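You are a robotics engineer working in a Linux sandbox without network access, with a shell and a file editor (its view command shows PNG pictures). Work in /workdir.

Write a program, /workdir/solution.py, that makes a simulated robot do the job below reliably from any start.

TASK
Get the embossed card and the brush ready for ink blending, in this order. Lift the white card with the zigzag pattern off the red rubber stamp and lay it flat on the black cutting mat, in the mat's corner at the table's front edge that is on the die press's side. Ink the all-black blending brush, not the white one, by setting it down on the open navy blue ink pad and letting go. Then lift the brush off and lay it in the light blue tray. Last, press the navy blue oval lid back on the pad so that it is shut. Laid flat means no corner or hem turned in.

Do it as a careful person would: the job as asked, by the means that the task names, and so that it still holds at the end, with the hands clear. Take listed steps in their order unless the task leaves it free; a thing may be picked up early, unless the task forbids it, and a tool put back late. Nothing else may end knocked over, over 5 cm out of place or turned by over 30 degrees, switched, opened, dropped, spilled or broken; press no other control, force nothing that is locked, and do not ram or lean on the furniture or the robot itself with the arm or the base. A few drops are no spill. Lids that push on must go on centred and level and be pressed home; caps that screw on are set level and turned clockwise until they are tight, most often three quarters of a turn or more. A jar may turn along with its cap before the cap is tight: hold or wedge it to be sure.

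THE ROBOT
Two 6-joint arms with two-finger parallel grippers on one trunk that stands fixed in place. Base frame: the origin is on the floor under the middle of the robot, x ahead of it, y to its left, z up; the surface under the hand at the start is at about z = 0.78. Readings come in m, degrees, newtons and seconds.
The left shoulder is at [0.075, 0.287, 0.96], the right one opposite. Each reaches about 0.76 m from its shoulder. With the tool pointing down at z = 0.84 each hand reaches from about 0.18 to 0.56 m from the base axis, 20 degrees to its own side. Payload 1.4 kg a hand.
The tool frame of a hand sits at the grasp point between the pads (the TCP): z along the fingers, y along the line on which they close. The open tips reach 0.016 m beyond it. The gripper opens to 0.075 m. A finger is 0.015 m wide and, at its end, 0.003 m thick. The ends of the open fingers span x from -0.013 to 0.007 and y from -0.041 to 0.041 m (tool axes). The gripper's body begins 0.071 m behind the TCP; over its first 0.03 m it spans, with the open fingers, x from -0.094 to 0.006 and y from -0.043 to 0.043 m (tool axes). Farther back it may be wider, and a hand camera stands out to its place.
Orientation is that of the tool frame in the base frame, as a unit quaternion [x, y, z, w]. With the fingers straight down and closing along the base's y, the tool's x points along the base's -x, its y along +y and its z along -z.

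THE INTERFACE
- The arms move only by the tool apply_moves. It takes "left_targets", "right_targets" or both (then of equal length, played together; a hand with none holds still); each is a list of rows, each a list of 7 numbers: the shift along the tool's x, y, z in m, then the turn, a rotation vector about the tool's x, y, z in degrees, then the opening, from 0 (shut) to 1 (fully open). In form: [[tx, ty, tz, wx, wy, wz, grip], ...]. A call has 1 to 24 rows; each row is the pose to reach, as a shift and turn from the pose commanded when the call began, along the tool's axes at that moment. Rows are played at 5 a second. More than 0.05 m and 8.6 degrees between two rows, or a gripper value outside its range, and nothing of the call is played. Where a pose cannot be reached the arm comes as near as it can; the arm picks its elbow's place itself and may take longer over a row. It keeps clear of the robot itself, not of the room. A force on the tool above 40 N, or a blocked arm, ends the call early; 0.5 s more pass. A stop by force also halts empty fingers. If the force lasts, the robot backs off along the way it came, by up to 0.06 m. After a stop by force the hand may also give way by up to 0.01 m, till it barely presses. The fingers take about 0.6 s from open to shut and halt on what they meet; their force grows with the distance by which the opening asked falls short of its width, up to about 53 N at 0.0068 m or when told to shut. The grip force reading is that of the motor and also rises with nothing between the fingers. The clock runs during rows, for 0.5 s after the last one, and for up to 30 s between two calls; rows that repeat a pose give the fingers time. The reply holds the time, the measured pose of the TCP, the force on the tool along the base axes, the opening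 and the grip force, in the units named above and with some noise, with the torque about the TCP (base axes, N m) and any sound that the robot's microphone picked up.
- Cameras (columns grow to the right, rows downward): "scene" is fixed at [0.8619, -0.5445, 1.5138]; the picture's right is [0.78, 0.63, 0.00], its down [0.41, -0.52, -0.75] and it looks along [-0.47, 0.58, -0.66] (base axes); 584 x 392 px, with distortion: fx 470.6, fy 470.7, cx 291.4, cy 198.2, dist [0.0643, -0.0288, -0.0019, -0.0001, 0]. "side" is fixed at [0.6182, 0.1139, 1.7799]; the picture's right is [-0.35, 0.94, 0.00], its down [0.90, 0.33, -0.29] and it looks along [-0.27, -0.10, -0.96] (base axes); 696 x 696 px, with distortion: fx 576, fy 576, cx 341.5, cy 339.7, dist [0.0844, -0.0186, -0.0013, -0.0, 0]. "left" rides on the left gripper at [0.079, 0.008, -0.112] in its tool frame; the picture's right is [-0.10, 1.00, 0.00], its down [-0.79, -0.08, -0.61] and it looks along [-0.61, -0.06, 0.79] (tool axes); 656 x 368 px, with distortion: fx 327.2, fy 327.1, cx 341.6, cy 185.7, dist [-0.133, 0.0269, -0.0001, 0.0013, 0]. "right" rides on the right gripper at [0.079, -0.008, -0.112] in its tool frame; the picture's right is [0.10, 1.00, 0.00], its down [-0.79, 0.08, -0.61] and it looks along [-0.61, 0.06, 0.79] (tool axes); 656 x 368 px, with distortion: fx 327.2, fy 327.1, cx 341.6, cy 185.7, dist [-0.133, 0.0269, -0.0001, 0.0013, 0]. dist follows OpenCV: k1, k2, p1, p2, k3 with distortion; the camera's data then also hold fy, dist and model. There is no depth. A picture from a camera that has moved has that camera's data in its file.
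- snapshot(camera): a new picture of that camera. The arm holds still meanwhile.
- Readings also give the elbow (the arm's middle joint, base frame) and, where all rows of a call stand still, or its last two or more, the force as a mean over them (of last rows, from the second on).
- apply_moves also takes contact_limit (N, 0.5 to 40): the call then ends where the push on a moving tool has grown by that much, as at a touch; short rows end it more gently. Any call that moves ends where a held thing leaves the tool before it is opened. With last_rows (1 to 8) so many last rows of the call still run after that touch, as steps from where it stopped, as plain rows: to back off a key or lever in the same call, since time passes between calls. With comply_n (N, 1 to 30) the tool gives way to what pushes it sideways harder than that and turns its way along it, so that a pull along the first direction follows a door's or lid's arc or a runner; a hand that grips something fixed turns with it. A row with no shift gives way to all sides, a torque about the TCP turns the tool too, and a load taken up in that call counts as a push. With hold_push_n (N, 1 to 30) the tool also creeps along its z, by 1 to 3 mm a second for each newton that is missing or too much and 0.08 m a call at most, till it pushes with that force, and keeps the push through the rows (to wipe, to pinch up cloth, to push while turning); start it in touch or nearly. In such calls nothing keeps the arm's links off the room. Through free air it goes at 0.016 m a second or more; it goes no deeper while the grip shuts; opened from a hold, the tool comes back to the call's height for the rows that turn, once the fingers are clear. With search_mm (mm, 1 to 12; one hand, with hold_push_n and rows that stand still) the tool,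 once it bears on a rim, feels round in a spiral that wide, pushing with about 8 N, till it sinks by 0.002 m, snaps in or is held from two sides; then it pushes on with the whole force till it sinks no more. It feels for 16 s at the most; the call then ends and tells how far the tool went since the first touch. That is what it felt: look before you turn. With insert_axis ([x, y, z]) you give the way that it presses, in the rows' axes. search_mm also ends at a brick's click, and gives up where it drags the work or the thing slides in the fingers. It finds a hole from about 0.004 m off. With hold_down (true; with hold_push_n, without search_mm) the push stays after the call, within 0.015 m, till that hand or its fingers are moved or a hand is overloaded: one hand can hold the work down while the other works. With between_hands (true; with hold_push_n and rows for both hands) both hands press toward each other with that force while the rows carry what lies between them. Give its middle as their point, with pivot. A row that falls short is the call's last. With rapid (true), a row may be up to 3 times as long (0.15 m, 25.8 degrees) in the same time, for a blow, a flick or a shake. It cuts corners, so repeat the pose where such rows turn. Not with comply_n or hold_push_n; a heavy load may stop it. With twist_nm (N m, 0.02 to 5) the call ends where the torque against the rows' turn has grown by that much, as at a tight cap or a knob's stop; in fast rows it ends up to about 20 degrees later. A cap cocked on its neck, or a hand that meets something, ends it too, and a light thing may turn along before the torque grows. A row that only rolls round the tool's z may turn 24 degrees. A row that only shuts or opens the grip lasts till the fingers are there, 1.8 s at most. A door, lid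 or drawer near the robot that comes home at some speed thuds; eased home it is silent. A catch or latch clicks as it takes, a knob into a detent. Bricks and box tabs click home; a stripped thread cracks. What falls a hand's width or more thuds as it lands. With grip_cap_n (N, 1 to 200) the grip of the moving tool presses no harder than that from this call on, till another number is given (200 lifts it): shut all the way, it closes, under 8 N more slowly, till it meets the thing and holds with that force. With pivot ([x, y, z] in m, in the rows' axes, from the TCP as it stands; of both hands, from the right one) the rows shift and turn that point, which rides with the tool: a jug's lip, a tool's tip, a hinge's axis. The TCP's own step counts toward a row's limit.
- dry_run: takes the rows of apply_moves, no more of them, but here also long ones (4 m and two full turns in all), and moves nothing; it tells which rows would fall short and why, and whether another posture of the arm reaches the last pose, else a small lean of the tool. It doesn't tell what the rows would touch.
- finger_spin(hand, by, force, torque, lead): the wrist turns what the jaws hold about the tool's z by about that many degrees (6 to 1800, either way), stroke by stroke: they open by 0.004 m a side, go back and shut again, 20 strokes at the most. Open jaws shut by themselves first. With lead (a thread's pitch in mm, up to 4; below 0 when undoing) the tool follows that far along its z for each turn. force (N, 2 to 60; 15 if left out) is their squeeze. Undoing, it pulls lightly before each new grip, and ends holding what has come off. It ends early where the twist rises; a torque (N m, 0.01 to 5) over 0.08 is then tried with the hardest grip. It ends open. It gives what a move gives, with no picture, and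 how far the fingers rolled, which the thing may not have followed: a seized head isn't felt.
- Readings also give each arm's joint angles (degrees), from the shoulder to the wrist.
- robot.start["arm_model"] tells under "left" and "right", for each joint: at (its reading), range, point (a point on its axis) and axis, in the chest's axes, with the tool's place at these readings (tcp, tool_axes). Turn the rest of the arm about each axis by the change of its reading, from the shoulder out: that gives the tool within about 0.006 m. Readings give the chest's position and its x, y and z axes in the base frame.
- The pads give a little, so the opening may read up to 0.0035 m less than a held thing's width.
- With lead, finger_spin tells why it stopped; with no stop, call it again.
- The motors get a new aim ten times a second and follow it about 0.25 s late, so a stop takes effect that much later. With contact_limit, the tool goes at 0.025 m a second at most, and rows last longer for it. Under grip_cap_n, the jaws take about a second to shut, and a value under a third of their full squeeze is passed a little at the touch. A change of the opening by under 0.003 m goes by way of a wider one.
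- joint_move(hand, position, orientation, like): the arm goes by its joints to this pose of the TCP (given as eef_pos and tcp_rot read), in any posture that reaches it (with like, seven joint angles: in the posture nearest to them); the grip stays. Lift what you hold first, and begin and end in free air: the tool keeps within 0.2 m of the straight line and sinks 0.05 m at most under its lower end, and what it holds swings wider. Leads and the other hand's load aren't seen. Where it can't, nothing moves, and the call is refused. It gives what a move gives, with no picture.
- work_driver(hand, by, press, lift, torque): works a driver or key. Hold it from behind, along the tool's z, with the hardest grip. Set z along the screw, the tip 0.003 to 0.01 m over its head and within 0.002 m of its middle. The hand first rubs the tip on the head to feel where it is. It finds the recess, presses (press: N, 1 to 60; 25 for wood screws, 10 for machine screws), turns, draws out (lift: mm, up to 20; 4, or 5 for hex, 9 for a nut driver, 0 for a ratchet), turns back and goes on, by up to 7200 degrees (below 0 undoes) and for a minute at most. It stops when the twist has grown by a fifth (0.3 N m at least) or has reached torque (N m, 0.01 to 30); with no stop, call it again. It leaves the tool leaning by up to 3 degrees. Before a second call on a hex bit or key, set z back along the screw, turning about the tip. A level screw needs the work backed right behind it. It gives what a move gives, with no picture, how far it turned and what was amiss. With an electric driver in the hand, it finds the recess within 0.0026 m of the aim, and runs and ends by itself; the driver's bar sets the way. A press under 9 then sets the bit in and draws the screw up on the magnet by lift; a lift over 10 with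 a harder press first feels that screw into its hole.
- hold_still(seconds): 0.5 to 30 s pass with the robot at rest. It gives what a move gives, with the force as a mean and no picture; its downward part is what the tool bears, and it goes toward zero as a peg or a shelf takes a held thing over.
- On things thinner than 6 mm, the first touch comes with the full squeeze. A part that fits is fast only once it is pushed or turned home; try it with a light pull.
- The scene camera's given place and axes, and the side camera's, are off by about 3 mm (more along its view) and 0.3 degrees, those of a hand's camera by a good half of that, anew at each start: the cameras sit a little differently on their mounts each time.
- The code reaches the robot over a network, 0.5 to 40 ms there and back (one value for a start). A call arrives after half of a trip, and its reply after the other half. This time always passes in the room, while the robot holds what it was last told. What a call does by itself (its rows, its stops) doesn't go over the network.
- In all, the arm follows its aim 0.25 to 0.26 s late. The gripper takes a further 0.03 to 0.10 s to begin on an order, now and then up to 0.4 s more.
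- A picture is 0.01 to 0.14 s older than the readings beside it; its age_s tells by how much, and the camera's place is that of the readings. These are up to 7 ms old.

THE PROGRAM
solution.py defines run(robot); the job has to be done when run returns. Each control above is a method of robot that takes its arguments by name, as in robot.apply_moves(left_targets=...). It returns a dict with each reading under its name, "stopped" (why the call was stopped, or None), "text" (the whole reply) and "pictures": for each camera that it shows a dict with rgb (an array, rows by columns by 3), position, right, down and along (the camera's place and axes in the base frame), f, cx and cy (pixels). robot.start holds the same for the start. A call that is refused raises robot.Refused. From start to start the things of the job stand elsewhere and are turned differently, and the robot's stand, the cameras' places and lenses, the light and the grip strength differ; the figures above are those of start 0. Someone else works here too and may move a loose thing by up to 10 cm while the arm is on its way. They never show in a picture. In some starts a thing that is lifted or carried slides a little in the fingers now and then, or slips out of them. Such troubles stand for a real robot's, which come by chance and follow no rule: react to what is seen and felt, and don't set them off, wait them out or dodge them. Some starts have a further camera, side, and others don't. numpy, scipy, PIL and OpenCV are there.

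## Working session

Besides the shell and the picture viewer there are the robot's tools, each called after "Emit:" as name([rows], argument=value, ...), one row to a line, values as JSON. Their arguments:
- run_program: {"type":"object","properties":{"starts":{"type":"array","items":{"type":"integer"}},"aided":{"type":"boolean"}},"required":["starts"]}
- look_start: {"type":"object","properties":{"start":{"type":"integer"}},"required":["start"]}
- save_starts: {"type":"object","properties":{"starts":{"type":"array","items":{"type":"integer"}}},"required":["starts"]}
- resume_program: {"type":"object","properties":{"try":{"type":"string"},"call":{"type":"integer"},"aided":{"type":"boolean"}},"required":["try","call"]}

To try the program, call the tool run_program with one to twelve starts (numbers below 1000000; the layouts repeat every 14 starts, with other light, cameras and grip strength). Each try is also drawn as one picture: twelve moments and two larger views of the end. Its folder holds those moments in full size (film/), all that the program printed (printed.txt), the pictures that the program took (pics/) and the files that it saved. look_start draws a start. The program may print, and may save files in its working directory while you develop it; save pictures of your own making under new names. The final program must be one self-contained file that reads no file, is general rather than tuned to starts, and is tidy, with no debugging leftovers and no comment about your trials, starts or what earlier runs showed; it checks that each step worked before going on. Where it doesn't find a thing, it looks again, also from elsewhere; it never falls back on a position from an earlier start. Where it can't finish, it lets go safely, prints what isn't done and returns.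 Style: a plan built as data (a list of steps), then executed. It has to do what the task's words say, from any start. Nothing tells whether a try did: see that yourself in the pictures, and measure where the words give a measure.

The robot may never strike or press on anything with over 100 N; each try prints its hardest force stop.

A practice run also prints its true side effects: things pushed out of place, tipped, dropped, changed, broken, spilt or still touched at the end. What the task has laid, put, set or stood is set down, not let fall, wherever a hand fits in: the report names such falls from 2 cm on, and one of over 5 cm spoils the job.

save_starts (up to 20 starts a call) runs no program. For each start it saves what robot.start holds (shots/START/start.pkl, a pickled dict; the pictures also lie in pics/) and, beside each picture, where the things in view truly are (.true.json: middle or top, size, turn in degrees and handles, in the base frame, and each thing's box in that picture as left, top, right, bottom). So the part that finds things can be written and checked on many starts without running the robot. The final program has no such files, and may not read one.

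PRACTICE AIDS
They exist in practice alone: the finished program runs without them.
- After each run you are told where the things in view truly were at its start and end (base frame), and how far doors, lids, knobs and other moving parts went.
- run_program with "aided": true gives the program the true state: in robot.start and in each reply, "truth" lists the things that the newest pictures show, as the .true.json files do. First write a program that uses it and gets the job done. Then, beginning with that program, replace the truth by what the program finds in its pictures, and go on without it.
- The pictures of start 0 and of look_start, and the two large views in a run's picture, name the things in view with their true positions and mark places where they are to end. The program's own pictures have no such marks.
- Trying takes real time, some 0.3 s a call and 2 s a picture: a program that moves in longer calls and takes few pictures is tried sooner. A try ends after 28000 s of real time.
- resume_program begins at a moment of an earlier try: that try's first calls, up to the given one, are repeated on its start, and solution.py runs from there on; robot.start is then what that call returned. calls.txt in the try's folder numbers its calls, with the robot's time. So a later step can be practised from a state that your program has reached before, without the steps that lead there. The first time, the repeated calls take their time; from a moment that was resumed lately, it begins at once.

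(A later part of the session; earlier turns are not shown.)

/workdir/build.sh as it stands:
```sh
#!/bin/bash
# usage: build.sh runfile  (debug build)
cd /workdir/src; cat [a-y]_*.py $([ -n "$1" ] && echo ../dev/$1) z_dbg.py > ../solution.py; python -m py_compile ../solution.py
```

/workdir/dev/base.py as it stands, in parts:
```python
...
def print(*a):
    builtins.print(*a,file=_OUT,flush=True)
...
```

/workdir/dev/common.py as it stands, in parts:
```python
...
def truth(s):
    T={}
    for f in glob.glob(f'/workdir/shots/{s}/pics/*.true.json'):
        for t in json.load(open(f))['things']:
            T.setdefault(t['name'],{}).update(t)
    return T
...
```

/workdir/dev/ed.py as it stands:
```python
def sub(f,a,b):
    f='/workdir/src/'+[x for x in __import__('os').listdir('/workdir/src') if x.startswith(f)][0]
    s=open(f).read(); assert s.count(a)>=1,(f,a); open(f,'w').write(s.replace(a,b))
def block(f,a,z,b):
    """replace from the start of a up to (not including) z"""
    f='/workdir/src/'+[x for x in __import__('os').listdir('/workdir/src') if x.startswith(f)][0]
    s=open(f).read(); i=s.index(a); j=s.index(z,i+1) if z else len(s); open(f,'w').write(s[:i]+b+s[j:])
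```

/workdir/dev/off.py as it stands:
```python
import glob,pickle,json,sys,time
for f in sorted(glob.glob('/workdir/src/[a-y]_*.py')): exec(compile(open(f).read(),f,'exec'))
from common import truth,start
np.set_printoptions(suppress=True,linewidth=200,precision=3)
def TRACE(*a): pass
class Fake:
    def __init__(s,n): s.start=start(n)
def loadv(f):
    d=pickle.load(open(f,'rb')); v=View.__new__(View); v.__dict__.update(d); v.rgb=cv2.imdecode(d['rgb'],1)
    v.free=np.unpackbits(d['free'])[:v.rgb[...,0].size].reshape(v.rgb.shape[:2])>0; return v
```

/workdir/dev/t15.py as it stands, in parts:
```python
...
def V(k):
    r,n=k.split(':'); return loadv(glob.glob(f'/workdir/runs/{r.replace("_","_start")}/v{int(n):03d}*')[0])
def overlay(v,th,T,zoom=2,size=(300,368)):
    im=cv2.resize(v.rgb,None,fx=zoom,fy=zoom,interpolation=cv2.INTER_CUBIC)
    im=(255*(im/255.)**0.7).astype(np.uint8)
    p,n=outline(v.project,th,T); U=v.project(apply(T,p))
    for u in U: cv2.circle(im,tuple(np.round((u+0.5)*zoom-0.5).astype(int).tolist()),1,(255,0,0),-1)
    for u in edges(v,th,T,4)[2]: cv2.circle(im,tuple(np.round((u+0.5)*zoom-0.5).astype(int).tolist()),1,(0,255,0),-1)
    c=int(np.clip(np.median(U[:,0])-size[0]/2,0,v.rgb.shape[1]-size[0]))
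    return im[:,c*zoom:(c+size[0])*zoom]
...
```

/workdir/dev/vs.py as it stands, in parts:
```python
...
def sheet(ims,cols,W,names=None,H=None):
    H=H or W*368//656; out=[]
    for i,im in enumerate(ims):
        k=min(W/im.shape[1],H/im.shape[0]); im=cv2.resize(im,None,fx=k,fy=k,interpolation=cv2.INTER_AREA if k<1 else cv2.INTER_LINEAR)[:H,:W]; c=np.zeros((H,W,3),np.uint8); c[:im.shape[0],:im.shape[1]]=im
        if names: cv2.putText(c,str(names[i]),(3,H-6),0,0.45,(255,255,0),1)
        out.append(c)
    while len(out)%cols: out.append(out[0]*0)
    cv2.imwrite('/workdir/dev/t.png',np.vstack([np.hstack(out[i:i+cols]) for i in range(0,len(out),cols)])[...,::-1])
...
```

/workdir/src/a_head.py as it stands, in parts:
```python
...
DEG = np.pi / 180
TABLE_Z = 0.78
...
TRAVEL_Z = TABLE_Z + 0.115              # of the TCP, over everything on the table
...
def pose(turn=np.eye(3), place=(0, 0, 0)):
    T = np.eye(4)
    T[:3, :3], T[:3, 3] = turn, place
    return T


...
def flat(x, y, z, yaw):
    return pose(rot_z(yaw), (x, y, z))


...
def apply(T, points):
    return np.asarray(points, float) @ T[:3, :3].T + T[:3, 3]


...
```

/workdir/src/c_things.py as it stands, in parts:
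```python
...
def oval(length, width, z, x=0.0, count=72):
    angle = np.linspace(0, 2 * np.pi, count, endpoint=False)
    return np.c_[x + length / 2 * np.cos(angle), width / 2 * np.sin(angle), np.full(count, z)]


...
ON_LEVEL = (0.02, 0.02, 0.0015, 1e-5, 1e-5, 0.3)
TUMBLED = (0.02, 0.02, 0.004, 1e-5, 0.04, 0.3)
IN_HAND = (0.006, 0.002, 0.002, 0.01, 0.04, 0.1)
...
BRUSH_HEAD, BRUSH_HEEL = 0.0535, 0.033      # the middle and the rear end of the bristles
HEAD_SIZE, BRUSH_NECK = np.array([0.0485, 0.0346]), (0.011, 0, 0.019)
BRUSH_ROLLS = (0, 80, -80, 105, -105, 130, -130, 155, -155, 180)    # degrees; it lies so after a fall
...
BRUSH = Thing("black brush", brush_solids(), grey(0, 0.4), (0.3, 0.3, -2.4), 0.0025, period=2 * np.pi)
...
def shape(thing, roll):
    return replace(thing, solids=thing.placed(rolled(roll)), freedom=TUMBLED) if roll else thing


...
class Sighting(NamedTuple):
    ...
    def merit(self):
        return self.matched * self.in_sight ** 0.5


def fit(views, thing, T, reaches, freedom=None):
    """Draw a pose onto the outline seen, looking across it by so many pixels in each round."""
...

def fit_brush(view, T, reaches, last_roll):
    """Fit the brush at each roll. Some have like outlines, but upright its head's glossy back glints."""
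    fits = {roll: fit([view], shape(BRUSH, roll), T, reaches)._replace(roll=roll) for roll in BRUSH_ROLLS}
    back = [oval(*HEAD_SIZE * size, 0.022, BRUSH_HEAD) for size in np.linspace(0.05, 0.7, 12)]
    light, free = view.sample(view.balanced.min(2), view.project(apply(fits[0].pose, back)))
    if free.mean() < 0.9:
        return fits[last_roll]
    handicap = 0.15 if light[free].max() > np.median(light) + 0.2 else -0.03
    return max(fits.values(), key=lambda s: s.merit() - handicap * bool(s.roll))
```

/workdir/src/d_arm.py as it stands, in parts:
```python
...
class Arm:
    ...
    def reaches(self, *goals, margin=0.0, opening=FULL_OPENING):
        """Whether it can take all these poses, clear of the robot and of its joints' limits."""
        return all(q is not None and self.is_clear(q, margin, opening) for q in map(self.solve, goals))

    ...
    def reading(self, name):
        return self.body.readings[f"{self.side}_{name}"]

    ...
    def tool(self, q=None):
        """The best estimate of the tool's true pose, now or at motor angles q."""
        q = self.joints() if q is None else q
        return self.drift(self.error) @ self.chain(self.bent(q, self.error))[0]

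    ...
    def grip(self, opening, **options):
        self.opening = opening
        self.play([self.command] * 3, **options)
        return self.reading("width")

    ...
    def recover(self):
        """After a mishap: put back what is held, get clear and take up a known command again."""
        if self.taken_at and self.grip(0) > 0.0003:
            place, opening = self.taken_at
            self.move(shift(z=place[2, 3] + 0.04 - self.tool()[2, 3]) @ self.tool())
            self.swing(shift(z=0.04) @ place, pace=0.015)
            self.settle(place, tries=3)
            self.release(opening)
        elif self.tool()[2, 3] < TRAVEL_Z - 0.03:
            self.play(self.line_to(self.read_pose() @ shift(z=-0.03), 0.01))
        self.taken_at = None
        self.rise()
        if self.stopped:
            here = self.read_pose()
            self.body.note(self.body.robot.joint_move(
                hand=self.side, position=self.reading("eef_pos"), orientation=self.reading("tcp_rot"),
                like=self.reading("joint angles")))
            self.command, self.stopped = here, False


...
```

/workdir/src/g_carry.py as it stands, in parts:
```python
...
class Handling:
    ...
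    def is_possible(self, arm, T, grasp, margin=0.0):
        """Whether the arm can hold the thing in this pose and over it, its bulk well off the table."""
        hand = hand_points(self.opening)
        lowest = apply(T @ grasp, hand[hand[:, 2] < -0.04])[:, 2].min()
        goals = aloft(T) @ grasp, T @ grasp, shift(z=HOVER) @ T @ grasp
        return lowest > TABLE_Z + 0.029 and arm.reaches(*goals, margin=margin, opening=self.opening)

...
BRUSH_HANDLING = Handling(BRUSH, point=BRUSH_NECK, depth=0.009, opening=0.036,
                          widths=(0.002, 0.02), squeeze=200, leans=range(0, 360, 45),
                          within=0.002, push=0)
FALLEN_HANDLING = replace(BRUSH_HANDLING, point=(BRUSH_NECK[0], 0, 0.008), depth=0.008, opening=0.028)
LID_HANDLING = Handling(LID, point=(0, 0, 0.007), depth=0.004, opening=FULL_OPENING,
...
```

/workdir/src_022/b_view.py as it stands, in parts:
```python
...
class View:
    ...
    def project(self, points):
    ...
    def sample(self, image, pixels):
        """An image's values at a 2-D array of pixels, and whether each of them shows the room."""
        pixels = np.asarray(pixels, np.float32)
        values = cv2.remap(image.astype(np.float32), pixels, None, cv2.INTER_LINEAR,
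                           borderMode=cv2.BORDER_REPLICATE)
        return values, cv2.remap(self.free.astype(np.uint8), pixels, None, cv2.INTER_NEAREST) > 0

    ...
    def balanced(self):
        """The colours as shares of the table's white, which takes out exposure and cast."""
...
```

```bash
cd /workdir/dev; cat t15.py t39.py; cat > t40.py <<'E'
from t15 import *
from vs import sheet
ims=[];names=[]
for k in ['026_5:142','026_5:146','026_5:152','026_7:116','026_7:122','026_7:141','026_7:145','026_11:163','026_11:179']:
    v=V(k); t=v.truth['blending brush']; c=v.project(np.array(t['centre']))
    x=int(np.clip(c[0]-130,0,656-260)); y=int(np.clip(c[1]-110,0,368-220))
    ims.append(v.rgb[y:y+220,x:x+260]); names.append(k); print(k,t)
sheet(ims,3,400,names,H=338)
E
python t40.py
```

```text
from vs import *
NAME={BRUSH:'blending brush',PAD:'ink pad',LID:'ink pad lid',TRAY:'powder tray',CARD:'zigzag card'}
def tp(v,th):
    t=v.truth[NAME[th]]
    T=flat(*t['centre'],t['yaw']*DEG)
    if th is BRUSH: T=T@pose(rot([0,-t['tilt']*DEG*(t['tilt']>4),0]))
    return T@shift(z=-t['size'][2]/2+0.001*(th is BRUSH))
def V(k):
    r,n=k.split(':'); return loadv(glob.glob(f'/workdir/runs/{r.replace("_","_start")}/v{int(n):03d}*')[0])
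def overlay(v,th,T,zoom=2,size=(300,368)):
    im=cv2.resize(v.rgb,None,fx=zoom,fy=zoom,interpolation=cv2.INTER_CUBIC)
    im=(255*(im/255.)**0.7).astype(np.uint8)
    p,n=outline(v.project,th,T); U=v.project(apply(T,p))
    for u in U: cv2.circle(im,tuple(np.round((u+0.5)*zoom-0.5).astype(int).tolist()),1,(255,0,0),-1)
    for u in edges(v,th,T,4)[2]: cv2.circle(im,tuple(np.round((u+0.5)*zoom-0.5).astype(int).tolist()),1,(0,255,0),-1)
    c=int(np.clip(np.median(U[:,0])-size[0]/2,0,v.rgb.shape[1]-size[0]))
    return im[:,c*zoom:(c+size[0])*zoom]
if __name__=='__main__':
    ims=[];names=[]
    for k in sys.argv[1:]:
        v=V(k); G=tp(v,BRUSH)
        T,m,*_=max((fit([v],BRUSH,shift(dx,dy)@G,(20,10,4)) for dx in(-0.006,0.006) for dy in (-0.006,0.006)),key=lambda f:f[1])
        ims.append(overlay(v,BRUSH,T,size=(220,368))); names.append(f'{k} {m:.2f}')
    sheet(ims,4,440,names,H=736)
from t15 import *
import off,re,collections
off.TRACE=lambda *a:None; off.ERR=lambda *a:None
b=Bench(Fake(0)); C=collections.Counter(); rng=np.random.default_rng(0)
for d in sorted(glob.glob('/workdir/runs/01[4-7]*')+glob.glob('/workdir/runs/02[0-25]*'))[int(sys.argv[1])::2]:
    for n in sorted({int(m) for m in re.findall(r'\[(\d+)\]\s+fit black brush',open(d+'/out.txt').read())}):
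        f=glob.glob(f'{d}/v{n:03d}_*t.pkl')
        if not f: continue
        v=loadv(f[0]); t=v.truth.get('blending brush')
        if not t: continue
        G=flat(*t['centre'][:2],TABLE_Z,t['yaw']*DEG)
        if np.linalg.norm((v.pose-G)[:3,3])>0.3 or edges(v,BRUSH,G,4)[3]<0.5*edges(v,BRUSH,G,4)[4]: continue
        b.places={PAD:tp(v,PAD),TRAY:tp(v,TRAY),BRUSH:G}; b.rolls[BRUSH]=0
        r=None if b.measure(v,BRUSH) is None else b.rolls[BRUSH]
        C[t['tilt']*(t['tilt']>12),r]+=1
        if (t['tilt']>12)!=bool(r) or r is None: print(f[0][14:],t['tilt'],r)
print(C)
026_5:142 {'name': 'blending brush', 'centre': [0.41, -0.228, 0.792], 'size': [0.153, 0.035, 0.026], 'yaw': 33.0, 'tilt': 137, 'foot_top_z': [0.766, 0.817]}
026_5:146 {'name': 'blending brush', 'centre': [0.41, -0.228, 0.792], 'size': [0.153, 0.035, 0.026], 'yaw': 33.0, 'tilt': 137, 'foot_top_z': [0.766, 0.817]}
026_5:152 {'name': 'blending brush', 'centre': [0.41, -0.228, 0.792], 'size': [0.153, 0.035, 0.026], 'yaw': 33.0, 'tilt': 137, 'foot_top_z': [0.766, 0.817]}
026_7:116 {'name': 'blending brush', 'centre': [0.344, 0.159, 0.792], 'size': [0.153, 0.035, 0.026], 'yaw': 167.0, 'tilt': 179, 'foot_top_z': [0.777, 0.806]}
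026_7:122 {'name': 'blending brush', 'centre': [0.344, 0.159, 0.792], 'size': [0.153, 0.035, 0.026], 'yaw': 167.0, 'tilt': 179, 'foot_top_z': [0.777, 0.806]}
026_7:141 {'name': 'blending brush', 'centre': [0.322, 0.081, 0.792], 'size': [0.153, 0.035, 0.026], 'yaw': 162.0, 'tilt': 179, 'foot_top_z': [0.777, 0.806]}
026_7:145 {'name': 'blending brush', 'centre': [0.322, 0.081, 0.792], 'size': [0.153, 0.035, 0.026], 'yaw': 162.0, 'tilt': 179, 'foot_top_z': [0.777, 0.806]}
026_11:163 {'name': 'blending brush', 'centre': [0.352, 0.065, 0.792], 'size': [0.153, 0.035, 0.026], 'yaw': 142.0, 'tilt': 179, 'foot_top_z': [0.777, 0.806]}
026_11:179 {'name': 'blending brush', 'centre': [0.352, 0.065, 0.792], 'size': [0.153, 0.035, 0.026], 'yaw': 142.0, 'tilt': 179, 'foot_top_z': [0.777, 0.806]}
```

View /workdir/dev/t.png

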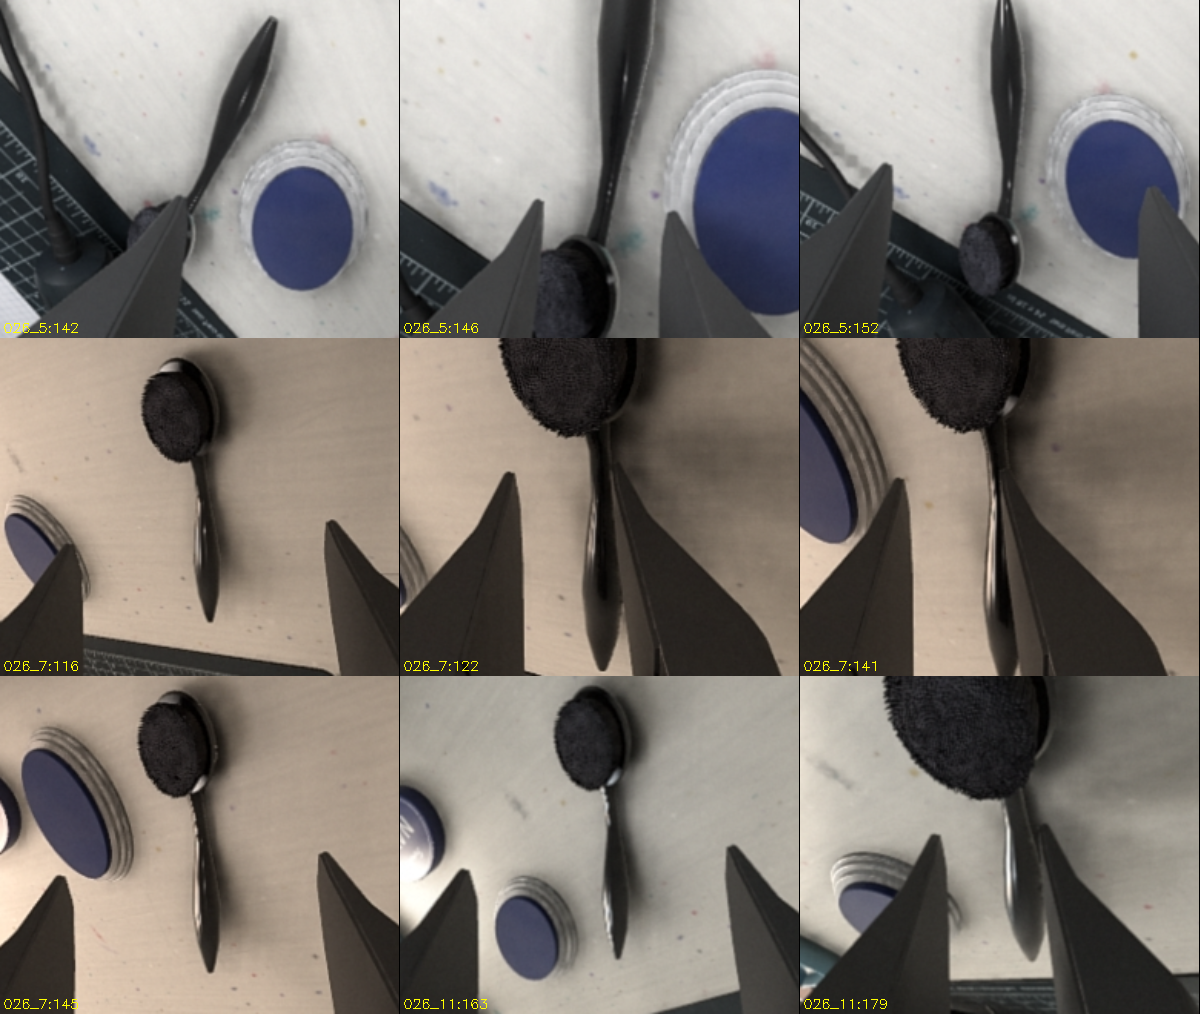

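```bash
cd /workdir/dev; cat > t41.py <<'E'
from t15 import *
from vs import sheet
ims=[];names=[]
print(BRUSH_ROLLS)
for k in ['026_5:142','026_5:146','026_5:152','026_7:116','026_7:122','026_7:141','026_7:145','026_11:163','026_11:179']:
    v=V(k); t=v.truth['blending brush']; G=flat(*t['centre'][:2],TABLE_Z,t['yaw']*DEG)
    for fr in (None,ON_LEVEL):
        F={r:fit([v],shape(BRUSH,r),fit([v],shape(BRUSH,r),G,(18,10,4),fr).pose,(18,10,4),fr) for r in BRUSH_ROLLS}
        print(k,' '.join(f'{F[r].matched:.2f}/{F[r].in_sight:.1f}' for r in F))
    r=180 if t['tilt']>170 else -130
    if k in ['026_5:152','026_7:116','026_7:122','026_11:163']: ims.append(overlay(v,shape(BRUSH,r),F[r].pose,size=(180,368))); names.append(k)
sheet(ims,4,360,names,H=736)
E
python t41.py
```

```text
(0, 80, -80, 105, -105, 130, -130, 155, -155, 180)
026_5:142 0.78/0.8 0.68/0.8 0.94/0.6 0.67/0.8 0.94/0.7 0.67/0.8 0.95/0.6 0.72/0.8 0.89/0.7 0.82/0.8
026_5:142 0.78/0.8 0.68/0.8 0.94/0.6 0.67/0.8 0.95/0.7 0.67/0.8 0.95/0.6 0.73/0.8 0.90/0.7 0.82/0.8
026_5:146 0.64/0.7 0.42/0.6 0.70/0.6 0.45/0.7 0.76/0.6 0.57/0.7 0.88/0.7 0.64/0.7 0.80/0.7 0.65/0.8
026_5:146 0.64/0.7 0.36/0.7 0.71/0.6 0.42/0.7 0.75/0.6 0.54/0.7 0.85/0.7 0.57/0.7 0.72/0.7 0.61/0.7
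026_5:152 0.68/1.0 0.41/1.0 0.74/1.0 0.45/1.0 0.75/1.0 0.59/1.0 0.79/1.0 0.61/1.0 0.71/1.0 0.71/1.0
026_5:152 0.68/1.0 0.44/1.0 0.74/1.0 0.45/1.0 0.73/1.0 0.63/1.0 0.81/1.0 0.60/1.0 0.70/1.0 0.65/1.0
026_7:116 0.37/1.0 0.75/1.0 0.43/1.0 0.58/1.0 0.38/1.0 0.55/1.0 0.41/1.0 0.64/1.0 0.54/1.0 0.73/1.0
026_7:116 0.37/1.0 0.56/1.0 0.43/1.0 0.55/1.0 0.41/1.0 0.53/1.0 0.44/1.0 0.58/1.0 0.52/1.0 0.63/1.0
026_7:122 0.45/0.8 0.69/0.7 0.57/0.5 0.49/0.6 0.56/0.5 0.43/0.6 0.44/0.6 0.59/0.7 0.69/0.6 0.79/0.7
026_7:122 0.45/0.8 0.66/0.7 0.48/0.5 0.49/0.6 0.60/0.5 0.45/0.6 0.54/0.6 0.57/0.7 0.75/0.6 0.72/0.7
026_7:141 0.54/0.5 0.75/0.5 0.31/0.4 0.49/0.5 0.53/0.4 0.39/0.5 0.63/0.4 0.62/0.5 0.77/0.4 0.69/0.6
026_7:141 0.54/0.5 0.62/0.6 0.34/0.4 0.49/0.5 0.53/0.4 0.36/0.5 0.58/0.4 0.60/0.6 0.78/0.4 0.72/0.5
026_7:145 0.36/1.0 0.66/1.0 0.34/1.0 0.56/1.0 0.41/1.0 0.52/1.0 0.40/1.0 0.67/1.0 0.43/1.0 0.54/1.0
026_7:145 0.36/1.0 0.52/1.0 0.33/1.0 0.56/1.0 0.34/1.0 0.54/1.0 0.32/1.0 0.65/1.0 0.44/1.0 0.59/1.0
026_11:163 0.32/1.0 0.49/1.0 0.39/1.0 0.54/1.0 0.49/1.0 0.49/1.0 0.52/1.0 0.55/1.0 0.56/1.0 0.66/1.0
026_11:163 0.32/1.0 0.48/1.0 0.38/1.0 0.55/1.0 0.38/1.0 0.51/1.0 0.41/1.0 0.55/1.0 0.45/1.0 0.63/1.0
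026_11:179 0.49/0.7 0.56/0.7 0.37/0.5 0.41/0.7 0.57/0.6 0.42/0.7 0.53/0.6 0.51/0.7 0.40/0.6 0.66/0.7
026_11:179 0.49/0.7 0.52/0.7 0.40/0.5 0.28/0.7 0.59/0.6 0.43/0.7 0.54/0.6 0.46/0.7 0.46/0.6 0.64/0.7
```

View /workdir/dev/t.png

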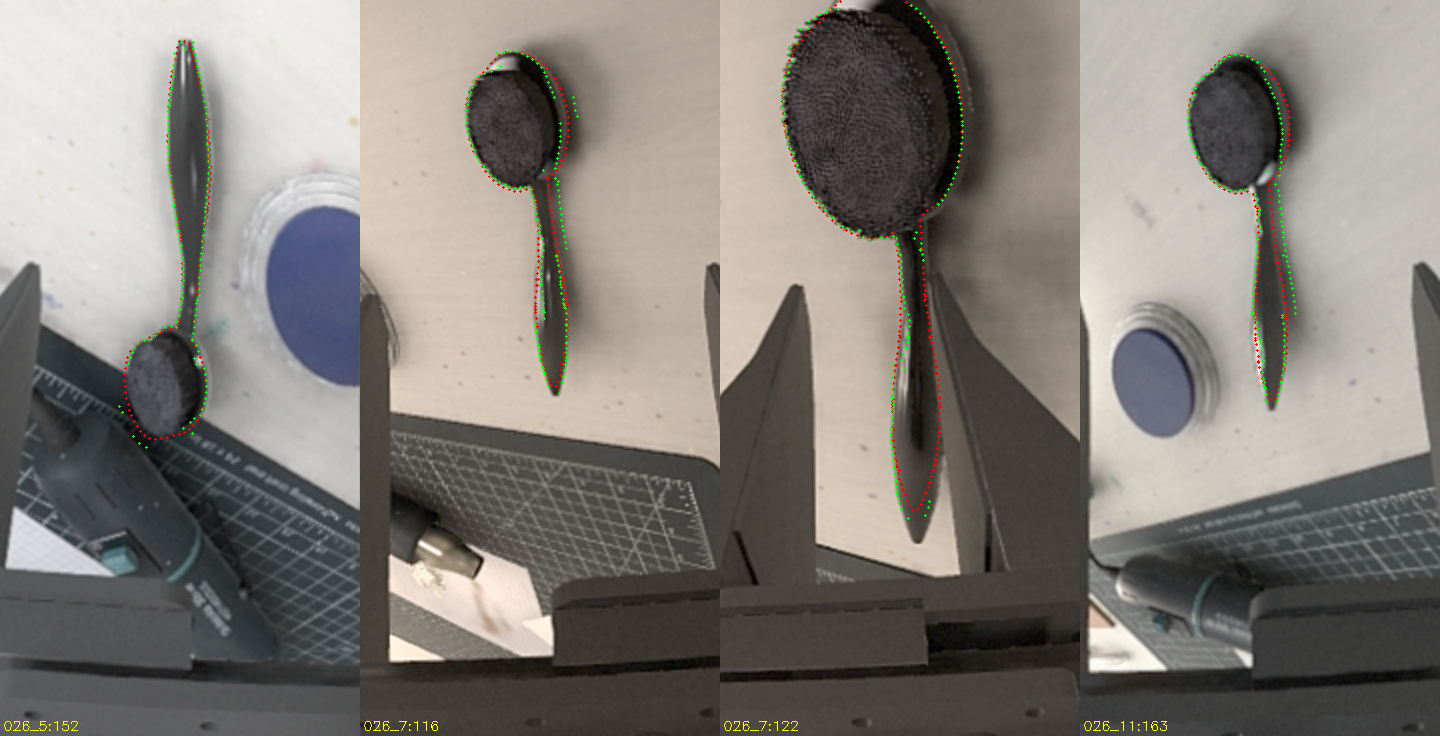

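```bash
cd /workdir/dev; cat > e7.py <<'E'
from ed import *
block('c_','def fit_brush',None,'''def fit_brush(view, T, reaches, last_roll):
    """Fit the brush at each roll. Some have like outlines, but upright its head's glossy back glints."""
    fits = {}
    for roll in BRUSH_ROLLS:
        sighting = fit([view], shape(BRUSH, roll), T, reaches)
        if roll and sighting.pose[2, 3] < TABLE_Z - 0.001:
            sighting = fit([view], shape(BRUSH, roll), T, reaches, FLUSH)
        fits[roll] = sighting._replace(roll=roll)
    back = [oval(*HEAD_SIZE * size, 0.022, BRUSH_HEAD) for size in np.linspace(0.05, 0.7, 12)]
    light, free = view.sample(view.balanced.min(2), view.project(apply(fits[0].pose, back)))
    if free.mean() < 0.9:
        return fits[last_roll]
    favour = {last_roll: 0.1, 0: 0.15 if light[free].max() > np.median(light) + 0.2 else -0.03}
    return max(fits.values(), key=lambda s: s.merit() + favour.get(s.roll, 0))


''')
sub('c_','TUMBLED = (','FLUSH = (0.02, 0.02, 1e-5, 1e-5, 1e-5, 0.3)\nTUMBLED = (')
sub('g_','FALLEN_HANDLING = replace(BRUSH_HANDLING, point=(BRUSH_NECK[0], 0, 0.008), depth=0.008, opening=0.028)','FALLEN_HANDLING = replace(BRUSH_HANDLING, point=(-0.018, 0, 0.009), depth=0.007, opening=0.03)')
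sub('g_','''        return lowest > TABLE_Z + 0.029 and arm.reaches(*goals, margin=margin, opening=self.opening)''','''        return (lowest > TABLE_Z + (0.029 if margin else 0.026)
                and arm.reaches(*goals, margin=margin, opening=self.opening))''')
sub('d_','''        elif self.tool()[2, 3] < TRAVEL_Z - 0.03:
''','''        elif self.tool()[2, 3] < TRAVEL_Z - 0.03:
            if self.opening == 0:
                self.grip(self.reading("width") + 0.012)
''')
E
python e7.py; cd ..; ./build.sh x_drop.py; cat src/f_card.py; grep -nE 'STEP|FAILED|DROPPED|STAG|fit tray' runs/026_start13/out.txt | sed -E 's/ +/ /g' | cut -c1-120
```

```text
# ---------------------------------------------------------------------------- the card

CARD_MARGIN = 0.03          # from the mat's two edges
SCOOP_OPENING, SCOOP_SLOPE, SCOOP_DEPTH = 0.03, 24 * DEG, 0.013
LOOSE_OPENING = 0.005       # lets the card tilt between the fingers, so that it is not creased
SLIDING_OPENING = 0.045
PINCH_TURN = 4.5 * DEG      # how far the closing finger turns a card that it takes off centre
LAYING_SLOPE, LAYING_HEIGHT = 35 * DEG, 0.025
CARD_CORNERS = box(*(np.outer(CARD_SIZE, (-0.5, 0.5))), (0,))


def card_goal(bench):
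    inset = (np.array(MAT_SIZE) - CARD_SIZE[::-1]) / 2 - CARD_MARGIN
    return bench.places[MAT] @ flat(-inset[0], bench.press_side * inset[1], MAT_Z - TABLE_Z, np.pi / 2)


def on_stamp(bench, points):
    """How far inside the stamp's outline these points lie."""
    return STAMP_SIZE / 2 - np.abs(apply(inverse(bench.places[STAMP]), points)[..., :2]).max(-1)


def sideways(lip, roll, slope, opening, ahead=0.0, z=MAT_Z):
    """The hand on its side, pointing along the x of `lip`, its lower fingertip there at height z."""
    turn = slanted(yaw_of(lip), slope, roll)
    tip = [0, -np.sign(turn[2, 1]) * (opening / 2 + 0.003), TIP]
    return pose(turn, np.r_[apply(lip, [ahead, 0, 0])[:2], z] - turn @ tip)


@dataclass
class Scoop:
    pull: np.ndarray        # the shift that makes the card overhang the stamp enough
    lip: np.ndarray         # where and which way a finger goes under it, in the card's frame
    roll: float
    goal: np.ndarray        # the card's pose as laid


def plan_scoop(bench, arm):
    card, corner = bench.places[CARD], card_goal(bench)
    toward = np.r_[(corner - card)[:2, 3] / apart(corner, card), 0]
    end, edge = np.where(toward @ card[:3, :2] > 0, 1, -1)
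    hand = hand_points(SCOOP_OPENING)
    lips = [(0, flat(end * (CARD_SIZE[0] / 2 - 0.028), edge * CARD_SIZE[1] / 2, 0, -edge * np.pi / 2)),
            (60, flat(end * CARD_SIZE[0] / 2, edge * (CARD_SIZE[1] / 2 - 0.028), 0, (end + 1) * np.pi / 2))]
    options = product(lips, (0, 10, -10, 20, -20, 30, -30), (1, -1), (0, 10, -10, 25, -25, 50, -50, 90))
    for (_, lip), skew, side, askew in sorted(options, key=lambda o: o[0][0] + abs(o[1]) - 20 * o[2] + 1.5 * abs(o[3])):
        lip, roll = lip @ pose(rot_z(skew * DEG)), side * bench.press_side * np.pi / 2
        under = sideways(card @ lip, roll, SCOOP_SLOPE, SCOOP_OPENING, SCOOP_DEPTH)
        low = apply(under, hand)
        low = low[low[:, 2] < STAMP_Z + 0.003]
        pulls = (by * toward for by in np.arange(0, 0.2, 0.004))
        pull = next((p for p in pulls if on_stamp(bench, low + p).max() < -0.007), None)
        if pull is None or on_stamp(bench, card[:3, 3] + pull) < 0.005:
            continue
        goal = corner @ pose(rot_z(askew * DEG))
        if (goal @ lip)[:2, 0] @ (goal[:2, 3] - arm.shoulder[:2]) < 0:
            goal = goal @ pose(rot_z(np.pi))
        before = sideways(card @ lip, roll, SCOOP_SLOPE, SCOOP_OPENING, -0.015)
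        laid = sideways(goal @ lip, roll, LAYING_SLOPE, 0, z=MAT_Z + LAYING_HEIGHT)
        if arm.reaches(shift(*pull) @ under, shift(*pull) @ before, laid, laid @ shift(z=-0.035), margin=DEG):
            TRACE('scoop plan', pull.round(3), skew, side, askew)
            return Scoop(pull, lip, roll, goal)
    return None


def stroke(arm, start, end):
    """Put the fingertips down on a thing, draw it along and lift them off."""
    arm.travel(shift(z=0.03) @ start)
    arm.settle(shift(z=0.012) @ start, 0.0015, tries=3)
    arm.settle(start, 0.0015, tries=3)
    way = difference(end, start)
    count = int(max(np.hypot(*way[:2]) / 0.0125, abs(way[5]) / (6 * DEG))) + 1
    for i in range(1, count + 1):
        arm.settle(shift(z=-0.001) @ between(start, end, i / count), tries=1)
    arm.move(shift(z=0.04) @ end, pace=0.01)


def pull_card(bench, arm, pull):
    """Draw the card along with one fingertip, set down ahead of its middle so that it trails."""
    card = bench.resting(CARD, bench.places[CARD])
    for ahead, slope, margin in product((0.026, 0.042), (40, 33, 27), (4, 0)):
        touch = card[:3, 3] + ahead * pull / np.linalg.norm(pull)
        lip, roll = flat(*touch, arm.heading(touch)), bench.press_side * np.pi / 2
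        start = sideways(lip, roll, slope * DEG, 0.02, z=card[2, 3] - 0.001)
        if arm.reaches(start, shift(z=0.03) @ start, shift(*pull) @ start, margin=margin * DEG):
            arm.opening, bench.places[CARD] = 0.02, shift(*pull) @ card
            return stroke(arm, start, shift(*pull) @ start)
    raise StepFailed("the card is out of reach")


def slide(bench, arm, thing, goal):
    """Shift and turn a flat thing toward a pose under two fingertips. Gives whether it could."""
    here = bench.resting(thing, bench.places[thing])
    turn = np.clip(wrap(yaw_of(goal) - yaw_of(here), np.pi), -40 * DEG, 40 * DEG)
    heading = arm.heading((here + goal)[:3, 3] / 2)
    touch = [0, 0, np.vstack(thing.solids)[:, 2].max() - 0.002]
    for facing, slope in product((heading, heading / 2, 0), (85, 75, 65, 57, 50, 100)):
        axes = [slanted(facing + part * turn, slope * DEG, 0) for part in (-0.5, 0.5)]
        start, end = (pose(a, apply(T, touch) - a @ [0.005, 0, TIP]) for a, T in zip(axes, (here, goal)))
        if arm.reaches(start, end, shift(z=0.04) @ start, shift(z=0.04) @ end,
                       margin=2 * DEG, opening=SLIDING_OPENING):
            arm.opening, bench.places[thing] = SLIDING_OPENING, flat(*goal[:3, 3], yaw_of(here) + turn)
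            stroke(arm, start, end)
            return True
    return False


def look_at_card(bench, arm):
    bench.find(STAMP)
    bench.measure(bench.inspect(arm, CARD), STAMP)


def scoop_card(bench, arm, scoop):
    """Slip the lower finger under the card's overhang and pinch it."""
    def hand(ahead, height):
        return sideways(bench.places[CARD] @ scoop.lip, scoop.roll, SCOOP_SLOPE, SCOOP_OPENING,
                        ahead, MAT_Z + height)

    arm.opening = SCOOP_OPENING
    arm.travel(hand(-0.015, 0.05))
    off = bench.measure(arm.look(), CARD)
    if off is not None and off > 0.012:
        raise StepFailed("the card has been moved")
    arm.settle(hand(-0.012, 0.012), 0.0015, tries=3)
    felt = -0.004 - arm.settle(hand(-0.010, -0.004), 0.001, tries=3)[2]     # where the mat really is
    for ahead in np.linspace(-0.006, SCOOP_DEPTH, 4):
        arm.settle(hand(ahead, felt - 0.001), 0.001, tries=2)
    arm.grip(LOOSE_OPENING, grip_cap_n=200)
    arm.settle(sideways(bench.places[CARD] @ scoop.lip, scoop.roll, SCOOP_SLOPE, LOOSE_OPENING,
                        SCOOP_DEPTH + 0.009, STAMP_Z + 0.031), tries=1)
    TRACE('loose', ERR(CARD, bench.places[CARD], arm))
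    width = arm.grip(0)
    TRACE('card width', width, ERR(CARD, bench.places[CARD], arm))
    if width < 0.0004:
        arm.release(SCOOP_OPENING)
        raise StepFailed("the fingers closed on nothing")
    arm.taken_at = hand(SCOOP_DEPTH, 0.001), SCOOP_OPENING


def lay_card(bench, arm, scoop):
    """Carry the pinched card low over the mat, set its far edge down, then the near one."""
    start = bench.places[CARD] @ scoop.lip
    end = scoop.goal @ scoop.lip @ pose(rot_z(-PINCH_TURN * np.sign(inverse(scoop.lip)[1, 3])))
    hang = apply(inverse(scoop.lip), CARD_CORNERS)[:, 0].max() * np.sin(SCOOP_SLOPE)

    def hand(lip, slope=SCOOP_SLOPE, z=STAMP_Z + hang + 0.012):
        return sideways(lip, scoop.roll, slope, 0, SCOOP_DEPTH, z)

    arm.settle(hand(start), 0.004, tries=2)
    TRACE('lifted', ERR(CARD, bench.places[CARD], arm))
    halfway = pose(between(start, end, 0.75)[:3, :3], between(start, end, 0.3)[:3, 3])
    arm.move(hand(halfway), hand(end), pace=0.012)
    bench.places[CARD] = scoop.goal
    TRACE('over', ERR(CARD, scoop.goal, arm))
    arm.settle(hand(end, z=MAT_Z + hang - 0.005), 0.002, tries=2)
    arm.grip(LOOSE_OPENING)
    arm.settle(hand(end, LAYING_SLOPE, MAT_Z + LAYING_HEIGHT), 0.002, tries=3)
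    TRACE('down', ERR(CARD, scoop.goal, arm))
    for opening in (0.012, 0.026):
        arm.grip(opening)
        TRACE('open', ERR(CARD, scoop.goal, arm))
    arm.release(0.04)


def move_card(bench):
    """Lift the card off the stamp into the corner. One that is off the stamp is left to be slid."""
    arm = bench.body.nearest(card_goal(bench))
    for _ in range(5):
        look_at_card(bench, arm)
        if on_stamp(bench, bench.places[CARD][:3, 3]) < 0:
            return
        scoop = plan_scoop(bench, arm)
        if scoop is None:
            way = (card_goal(bench) - bench.places[CARD])[:2, 3]
            pull_card(bench, arm, np.r_[0.03 * way / np.linalg.norm(way), 0])
        elif scoop.pull.any():
            pull_card(bench, arm, scoop.pull * (1 + 0.009 / np.linalg.norm(scoop.pull)))
        else:
            scoop_card(bench, arm, scoop)
            return lay_card(bench, arm, scoop)
    raise StepFailed("the card does not come to overhang the stamp")


def square_card(bench):
    """Check that the card lies flat in the corner, and slide it there if it does not."""
    arm = bench.body.nearest(card_goal(bench))
    for _ in range(6):
        view = bench.inspect(arm, CARD)
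        mat, matched, *_ = fit([view], MAT, bench.places[MAT], (24, 10, 4), (*ON_LEVEL[:5], 0.006))
        TRACE('mat', matched, ERR(MAT, mat))
        if matched > 0.5:
            bench.places[MAT] = mat
        goal = card_goal(bench)
        corners = apply(inverse(goal) @ bench.places[CARD], CARD_CORNERS)
        TRACE('card beyond', (np.abs(corners[:, :2]) - CARD_SIZE / 2).max())
        if (np.abs(corners[:, :2]) < CARD_SIZE / 2 + 0.011).all():
            return
        if not slide(bench, arm, CARD, goal):
            way = (goal - bench.places[CARD])[:2, 3]
            pull_card(bench, arm, np.r_[way * min(1, 0.1 / np.linalg.norm(way)), 0])
    raise StepFailed("the card does not lie in the corner")


1:[0] STEP find the cutti 0.0
4:[4] STEP find the die p 8.1
5:[6] STEP set the black 8.1
16:[14] fit tray 0 0.76 1.0 at [ 0.29 -0.331 0.779] 50 ERR [ 1.4 0.9 -0.9] 0.2 tilt 0/0
17:[14] fit tray 0 0.64 1.0 at [ 0.281 -0.324 0.78 ] 48 ERR [-8. 8. -0.3] -2.2 tilt 0/0
38:[46] DROPPED [ 0.325 -0.098 0.838]
39:[46] FAILED staged drop
40:[50] STEP set the black 68.0
49:[54] FAILED the black brush needs another grasp than was planned
50:[54] STEP set the black 71.2
115:[151] FAILED the black brush is not where it was seen before
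116:[151] STEP set the black 221.4
143:[165] FAILED the black brush needs another grasp than was planned
144:[165] STEP set the black 259.9
157:[188] FAILED the fingers missed the black brush
158:[190] STEP set the black 297.8
237:[304] FAILED the brush does not come to stand on its bristles
238:[304] STEP set the black 470.6
292:[365] STEP lay the brush 547.1
295:[367] fit tray 0 0.0 0.74 at [ 0.275 -0.315 0.78 ] 51 ERR [-93.8 -23.4 -0.1] -10.7 tilt 0/0
296:[367] fit tray 0 0.69 0.55 at [ 0.371 -0.291 0.779] 62 ERR [ 2.2 1.2 -0.5] -0.2 tilt 0/0
308:[382] DROPPED [ 0.366 -0.267 0.838]
309:[382] FAILED staged drop
310:[386] STEP lay the brush 575.5
325:[402] fit tray 0 0.79 0.42 at [ 0.373 -0.292 0.781] 61 ERR [ 3.7 -0.2 1.4] -0.9 tilt 0/0
329:[406] fit tray 0 0.81 0.58 at [ 0.371 -0.291 0.78 ] 62 ERR [ 2.1 1. -0.1] -0.4 tilt 0/0
338:[415] fit tray 0 0.88 0.7 at [ 0.371 -0.292 0.779] 61 ERR [ 1.8 -0.5 -1.3] -0.7 tilt 0/0
340:[415] STEP press the lid 604.8
355:[441] DROPPED [ 0.277 -0.097 0.838]
356:[441] FAILED staged drop
357:[445] STEP press the lid 650.4
```

```bash
cd /workdir/dev; cat > hist.py <<'E'
# hist.py RUN_startS : how the true places changed from picture to picture
import sys,glob,pickle,os,numpy as np
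last={}
for f in sorted(glob.glob(f'/workdir/runs/{sys.argv[1]}/v*.pkl')):
    d=pickle.load(open(f,'rb'))
    for n in ('blending brush','ink pad','ink pad lid','powder tray'):
        t=d['truth'].get(n)
        if not t: continue
        k=np.r_[t['centre'],t['yaw']/3000,t['tilt']/3000]
        if n not in last or np.abs(k-last[n]).max()>0.004:
            print(os.path.basename(f)[:-4],n,t['centre'],t['yaw'],t['tilt'],'hand',d['tool'][:3,3].round(2) if 'tool' in d else ''); last[n]=k
E
python hist.py 026_start13; sed -n '108,157p' ../runs/026_start13/out.txt | sed -E 's/ +/ /g' | cut -c1-130
```

```text
v004_scene blending brush [0.332, 0.039, 0.792] 176.0 0 hand 
v004_scene ink pad [0.39, -0.067, 0.787] 116.0 0 hand 
v004_scene ink pad lid [0.26, -0.1, 0.786] -90.0 0 hand 
v004_scene powder tray [0.289, -0.332, 0.791] -130.0 0 hand 
v052_right blending brush [0.35, -0.094, 0.792] 124.0 137 hand [ 0.38 -0.05  0.9 ]
v084_right blending brush [0.313, -0.227, 0.792] 159.0 137 hand [ 0.25 -0.2   0.9 ]
v147_right blending brush [0.394, -0.118, 0.793] 168.0 77 hand [ 0.35 -0.15  0.9 ]
v147_right powder tray [0.369, -0.289, 0.791] -118.0 0 hand [ 0.35 -0.15  0.9 ]
v192_right blending brush [0.37, -0.135, 0.792] 123.0 137 hand [ 0.42 -0.14  0.89]
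v192_right ink pad [0.393, -0.075, 0.787] 118.0 0 hand [ 0.42 -0.14  0.89]
v219_right blending brush [0.39, -0.128, 0.792] 163.0 137 hand [ 0.4  -0.18  0.89]
v219_right ink pad [0.403, -0.071, 0.787] 116.0 0 hand [ 0.4  -0.18  0.89]
v247_right blending brush [0.39, -0.148, 0.792] -162.0 137 hand [ 0.32 -0.18  0.89]
v273_right blending brush [0.39, -0.146, 0.793] -163.0 77 hand [ 0.37 -0.2   0.89]
v304_right blending brush [0.392, -0.154, 0.795] -164.0 53 hand [ 0.33 -0.2   0.89]
v334_right blending brush [0.393, -0.146, 0.792] -166.0 0 hand [ 0.37 -0.2   0.89]
v349_right blending brush [0.332, -0.128, 0.827] 115.0 1 hand [ 0.33 -0.12  0.84]
v352_right blending brush [0.343, -0.128, 0.828] 116.0 1 hand [ 0.34 -0.12  0.84]
v356_right blending brush [0.416, -0.098, 0.809] 115.0 8 hand [ 0.41 -0.09  0.82]
v359_right blending brush [0.415, -0.098, 0.803] 116.0 9 hand [ 0.41 -0.09  0.82]
v388_right blending brush [0.363, -0.278, 0.796] 86.0 0 hand [ 0.37 -0.25  0.89]
v402_right blending brush [0.29, -0.285, 0.83] 89.0 0 hand [ 0.29 -0.28  0.84]
v406_right blending brush [0.369, -0.292, 0.808] 88.0 0 hand [ 0.37 -0.28  0.82]
v409_right blending brush [0.369, -0.291, 0.796] 88.0 0 hand [ 0.37 -0.28  0.81]
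v447_right ink pad lid [0.276, -0.102, 0.786] -82.0 0 hand [ 0.42 -0.1   0.9 ]
v464_right ink pad lid [0.328, -0.103, 0.824] -64.0 0 hand [ 0.33 -0.1   0.84]
v470_right ink pad lid [0.404, -0.071, 0.804] -65.0 0 hand [ 0.41 -0.07  0.82]
v477_right ink pad lid [0.404, -0.071, 0.795] -64.0 0 hand [ 0.41 -0.07  0.81]
[149] fit black brush 80 0.8 0.65 at [ 0.397 -0.104 0.775] 167 ERR [ 2.6 13.8 -6.2] -1.0 tilt 2/77
[149] fit black brush 0 0.44 0.63 at [ 0.389 -0.11 0.78 ] -24 ERR [-5.4 7.8 -1.3] 168.3 tilt 0/77
[151] look right [ 0.3371 -0.1806 0.8951]
[151] fit black brush 0 0.27 1.0 at [ 0.388 -0.19 0.78 ] 154 ERR [ -6.4 -71.9 -1.3] -14.5 tilt 0/77
[151] fit black brush 0 0.23 1.0 at [ 0.3 -0.253 0.783] -122 ERR [ -94.1 -135.4 1.7] 70.5 tilt 0/77
[151] fit black brush 0 0.35 0.76 at [ 0.402 -0.11 0.78 ] 168 ERR [ 7.9 7.5 -1. ] -0.4 tilt 0/77
[151] fit black brush 0 0.25 1.0 at [ 0.301 -0.254 0.783] -124 ERR [ -93.3 -135.7 1.9] 68.2 tilt 0/77
[151] FAILED the black brush is not where it was seen before
[151] STEP set the black 221.4
[154] look left [0.2542 0.4988 0.9776]
[156] look left [0.3395 0.3253 0.9804]
[158] look left [0.3373 0.3012 0.9808]
[160] look left [0.2399 0.0888 0.9803]
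[162] look left [0.2574 0.0992 0.9801]
[162] fit black brush 0 0.62 0.76 at [0.485 0.595 0.78 ] -99 ERR [ 90.8 713.4 -1. ] 92.8 tilt 0/77
[162] fit black brush 0 0.64 0.81 at [0.485 0.601 0.78 ] -99 ERR [ 90.7 719. -1. ] 92.7 tilt 0/77
[162] fit black brush 0 0.64 0.76 at [0.485 0.595 0.78 ] -99 ERR [ 90.9 713. -1. ] 92.7 tilt 0/77
[162] fit black brush 0 0.57 1.0 at [0.604 0.371 0.78 ] 178 ERR [209.7 489.4 -1. ] 10.1 tilt 0/77
[162] fit black brush 105 0.74 1.0 at [0.623 0.373 0.779] -176 ERR [228.8 491.1 -1.5] 15.6 tilt 0/77
[162] fit black brush -80 0.48 1.0 at [0.615 0.373 0.78 ] -7 ERR [221.3 490.9 -1.3] -175.1 tilt 0/77
[162] fit black brush 0 0.59 0.75 at [ 0.372 -0.083 0.78 ] 163 ERR [-22.2 34.9 -1. ] -4.6 tilt 0/77
[162] fit black brush 0 0.33 0.68 at [ 0.381 -0.087 0.78 ] -178 ERR [-12.9 31.4 -1.1] 14.2 tilt 0/77
[162] fit black brush 0 0.58 0.75 at [ 0.372 -0.083 0.78 ] 163 ERR [-22.5 34.9 -0.9] -4.6 tilt 0/77
[162] fit black brush 80 0.94 0.91 at [ 0.396 -0.095 0.777] 167 ERR [ 1.9 23.3 -4.1] -1.0 tilt 0/77
[162] fit black brush 80 0.94 0.91 at [ 0.396 -0.095 0.777] 167 ERR [ 1.9 23.3 -4.1] -1.0 tilt 0/77
[162] fit black brush 0 0.67 0.57 at [ 0.448 -0.104 0.78 ] -8 ERR [53.5 14.3 -1.1] -175.9 tilt 0/77
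[162] fit black brush 80 0.9 1.0 at [ 0.393 -0.091 0.776] 167 ERR [-0.4 26.7 -5.1] -1.1 tilt 1/77
[162] fit black brush 80 0.89 1.0 at [ 0.394 -0.091 0.776] 167 ERR [-0.1 27. -4.6] -0.9 tilt 0/77
[162] fit black brush 80 0.89 1.0 at [ 0.392 -0.092 0.775] 166 ERR [-1.7 26.3 -5.8] -2.0 tilt 2/77
[162] grasp right 0.0 6.0 [ 0. 0. -1.] 1.0
[165] look right [ 0.3581 -0.0854 0.8964]
[165] fit black brush 0 0.48 1.0 at [ 0.399 -0.11 0.78 ] 160 ERR [ 4.7 8. -1.4] -8.1 tilt 0/77
[165] fit black brush 80 0.72 1.0 at [ 0.401 -0.11 0.776] 167 ERR [ 6.4 8.5 -5.4] -0.9 tilt 2/77
[165] fit black brush 80 0.73 1.0 at [ 0.401 -0.11 0.776] 167 ERR [ 6.4 8.5 -5.4] -0.9 tilt 2/77
[165] fit black brush -105 0.49 0.89 at [ 0.463 -0.134 0.781] -28 ERR [ 69.3 -15.8 -0.2] 164.3 tilt 0/77
[165] FAILED the black brush needs another grasp than was planned
[165] STEP set the black 259.9
[165] grasp right 2.4 6.0 [ 0. 0.34 -0.94] 1.0
[167] look right [ 0.4187 -0.1407 0.8914]
[167] fit black brush 80 0.8 0.92 at [ 0.396 -0.108 0.778] 167 ERR [ 1.3 10.1 -3.2] -1.1 tilt 2/77
[172] settle 2 [ 0.3851 -0.1028 0.813 ] [-0.1 -0. -2.8] [ 0.7 1. -8.8] [-0.5, -1.0, 6.8]
[173] look right [ 0.3852 -0.1028 0.8158]
[173] fit black brush 80 0.78 1.0 at [ 0.399 -0.111 0.778] 167 ERR [ 4.5 7.2 -3.4] -1.2 tilt 1/77
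[178] settle 4 [ 0.3883 -0.1056 0.8059] [-3.1 -2.4 -8.9] [-6.8 -8.9 -8.9] [5.0, 5.3, 10.3]
[180] settle 1 [ 0.3883 -0.1056 0.7989] [ -4.5 -3.2 -15.8] [-5. -3.7 -8.9] [5.4, 3.6, 13.4]
[184] settle 3 [ 0.3883 -0.1056 0.7929] [ -5.4 -3.1 -20.9] [-8.9 -8. -8.9] [5.0, 3.8, 14.6]
[185] width 0.0
[187] settle 0 [ 0.387 -0.108 0.8254] [-0.2 1.1 1. ] [-0.1 0.7 1. ] [-1.2, -1.6, -1.6]
[188] settle 0 [ 0.3877 -0.1002 0.8471] [-0.6 0.2 2. ] [-0.4 0.2 2. ] [0.8, 0.5, -1.9]
[188] FAILED the fingers missed the black brush
```

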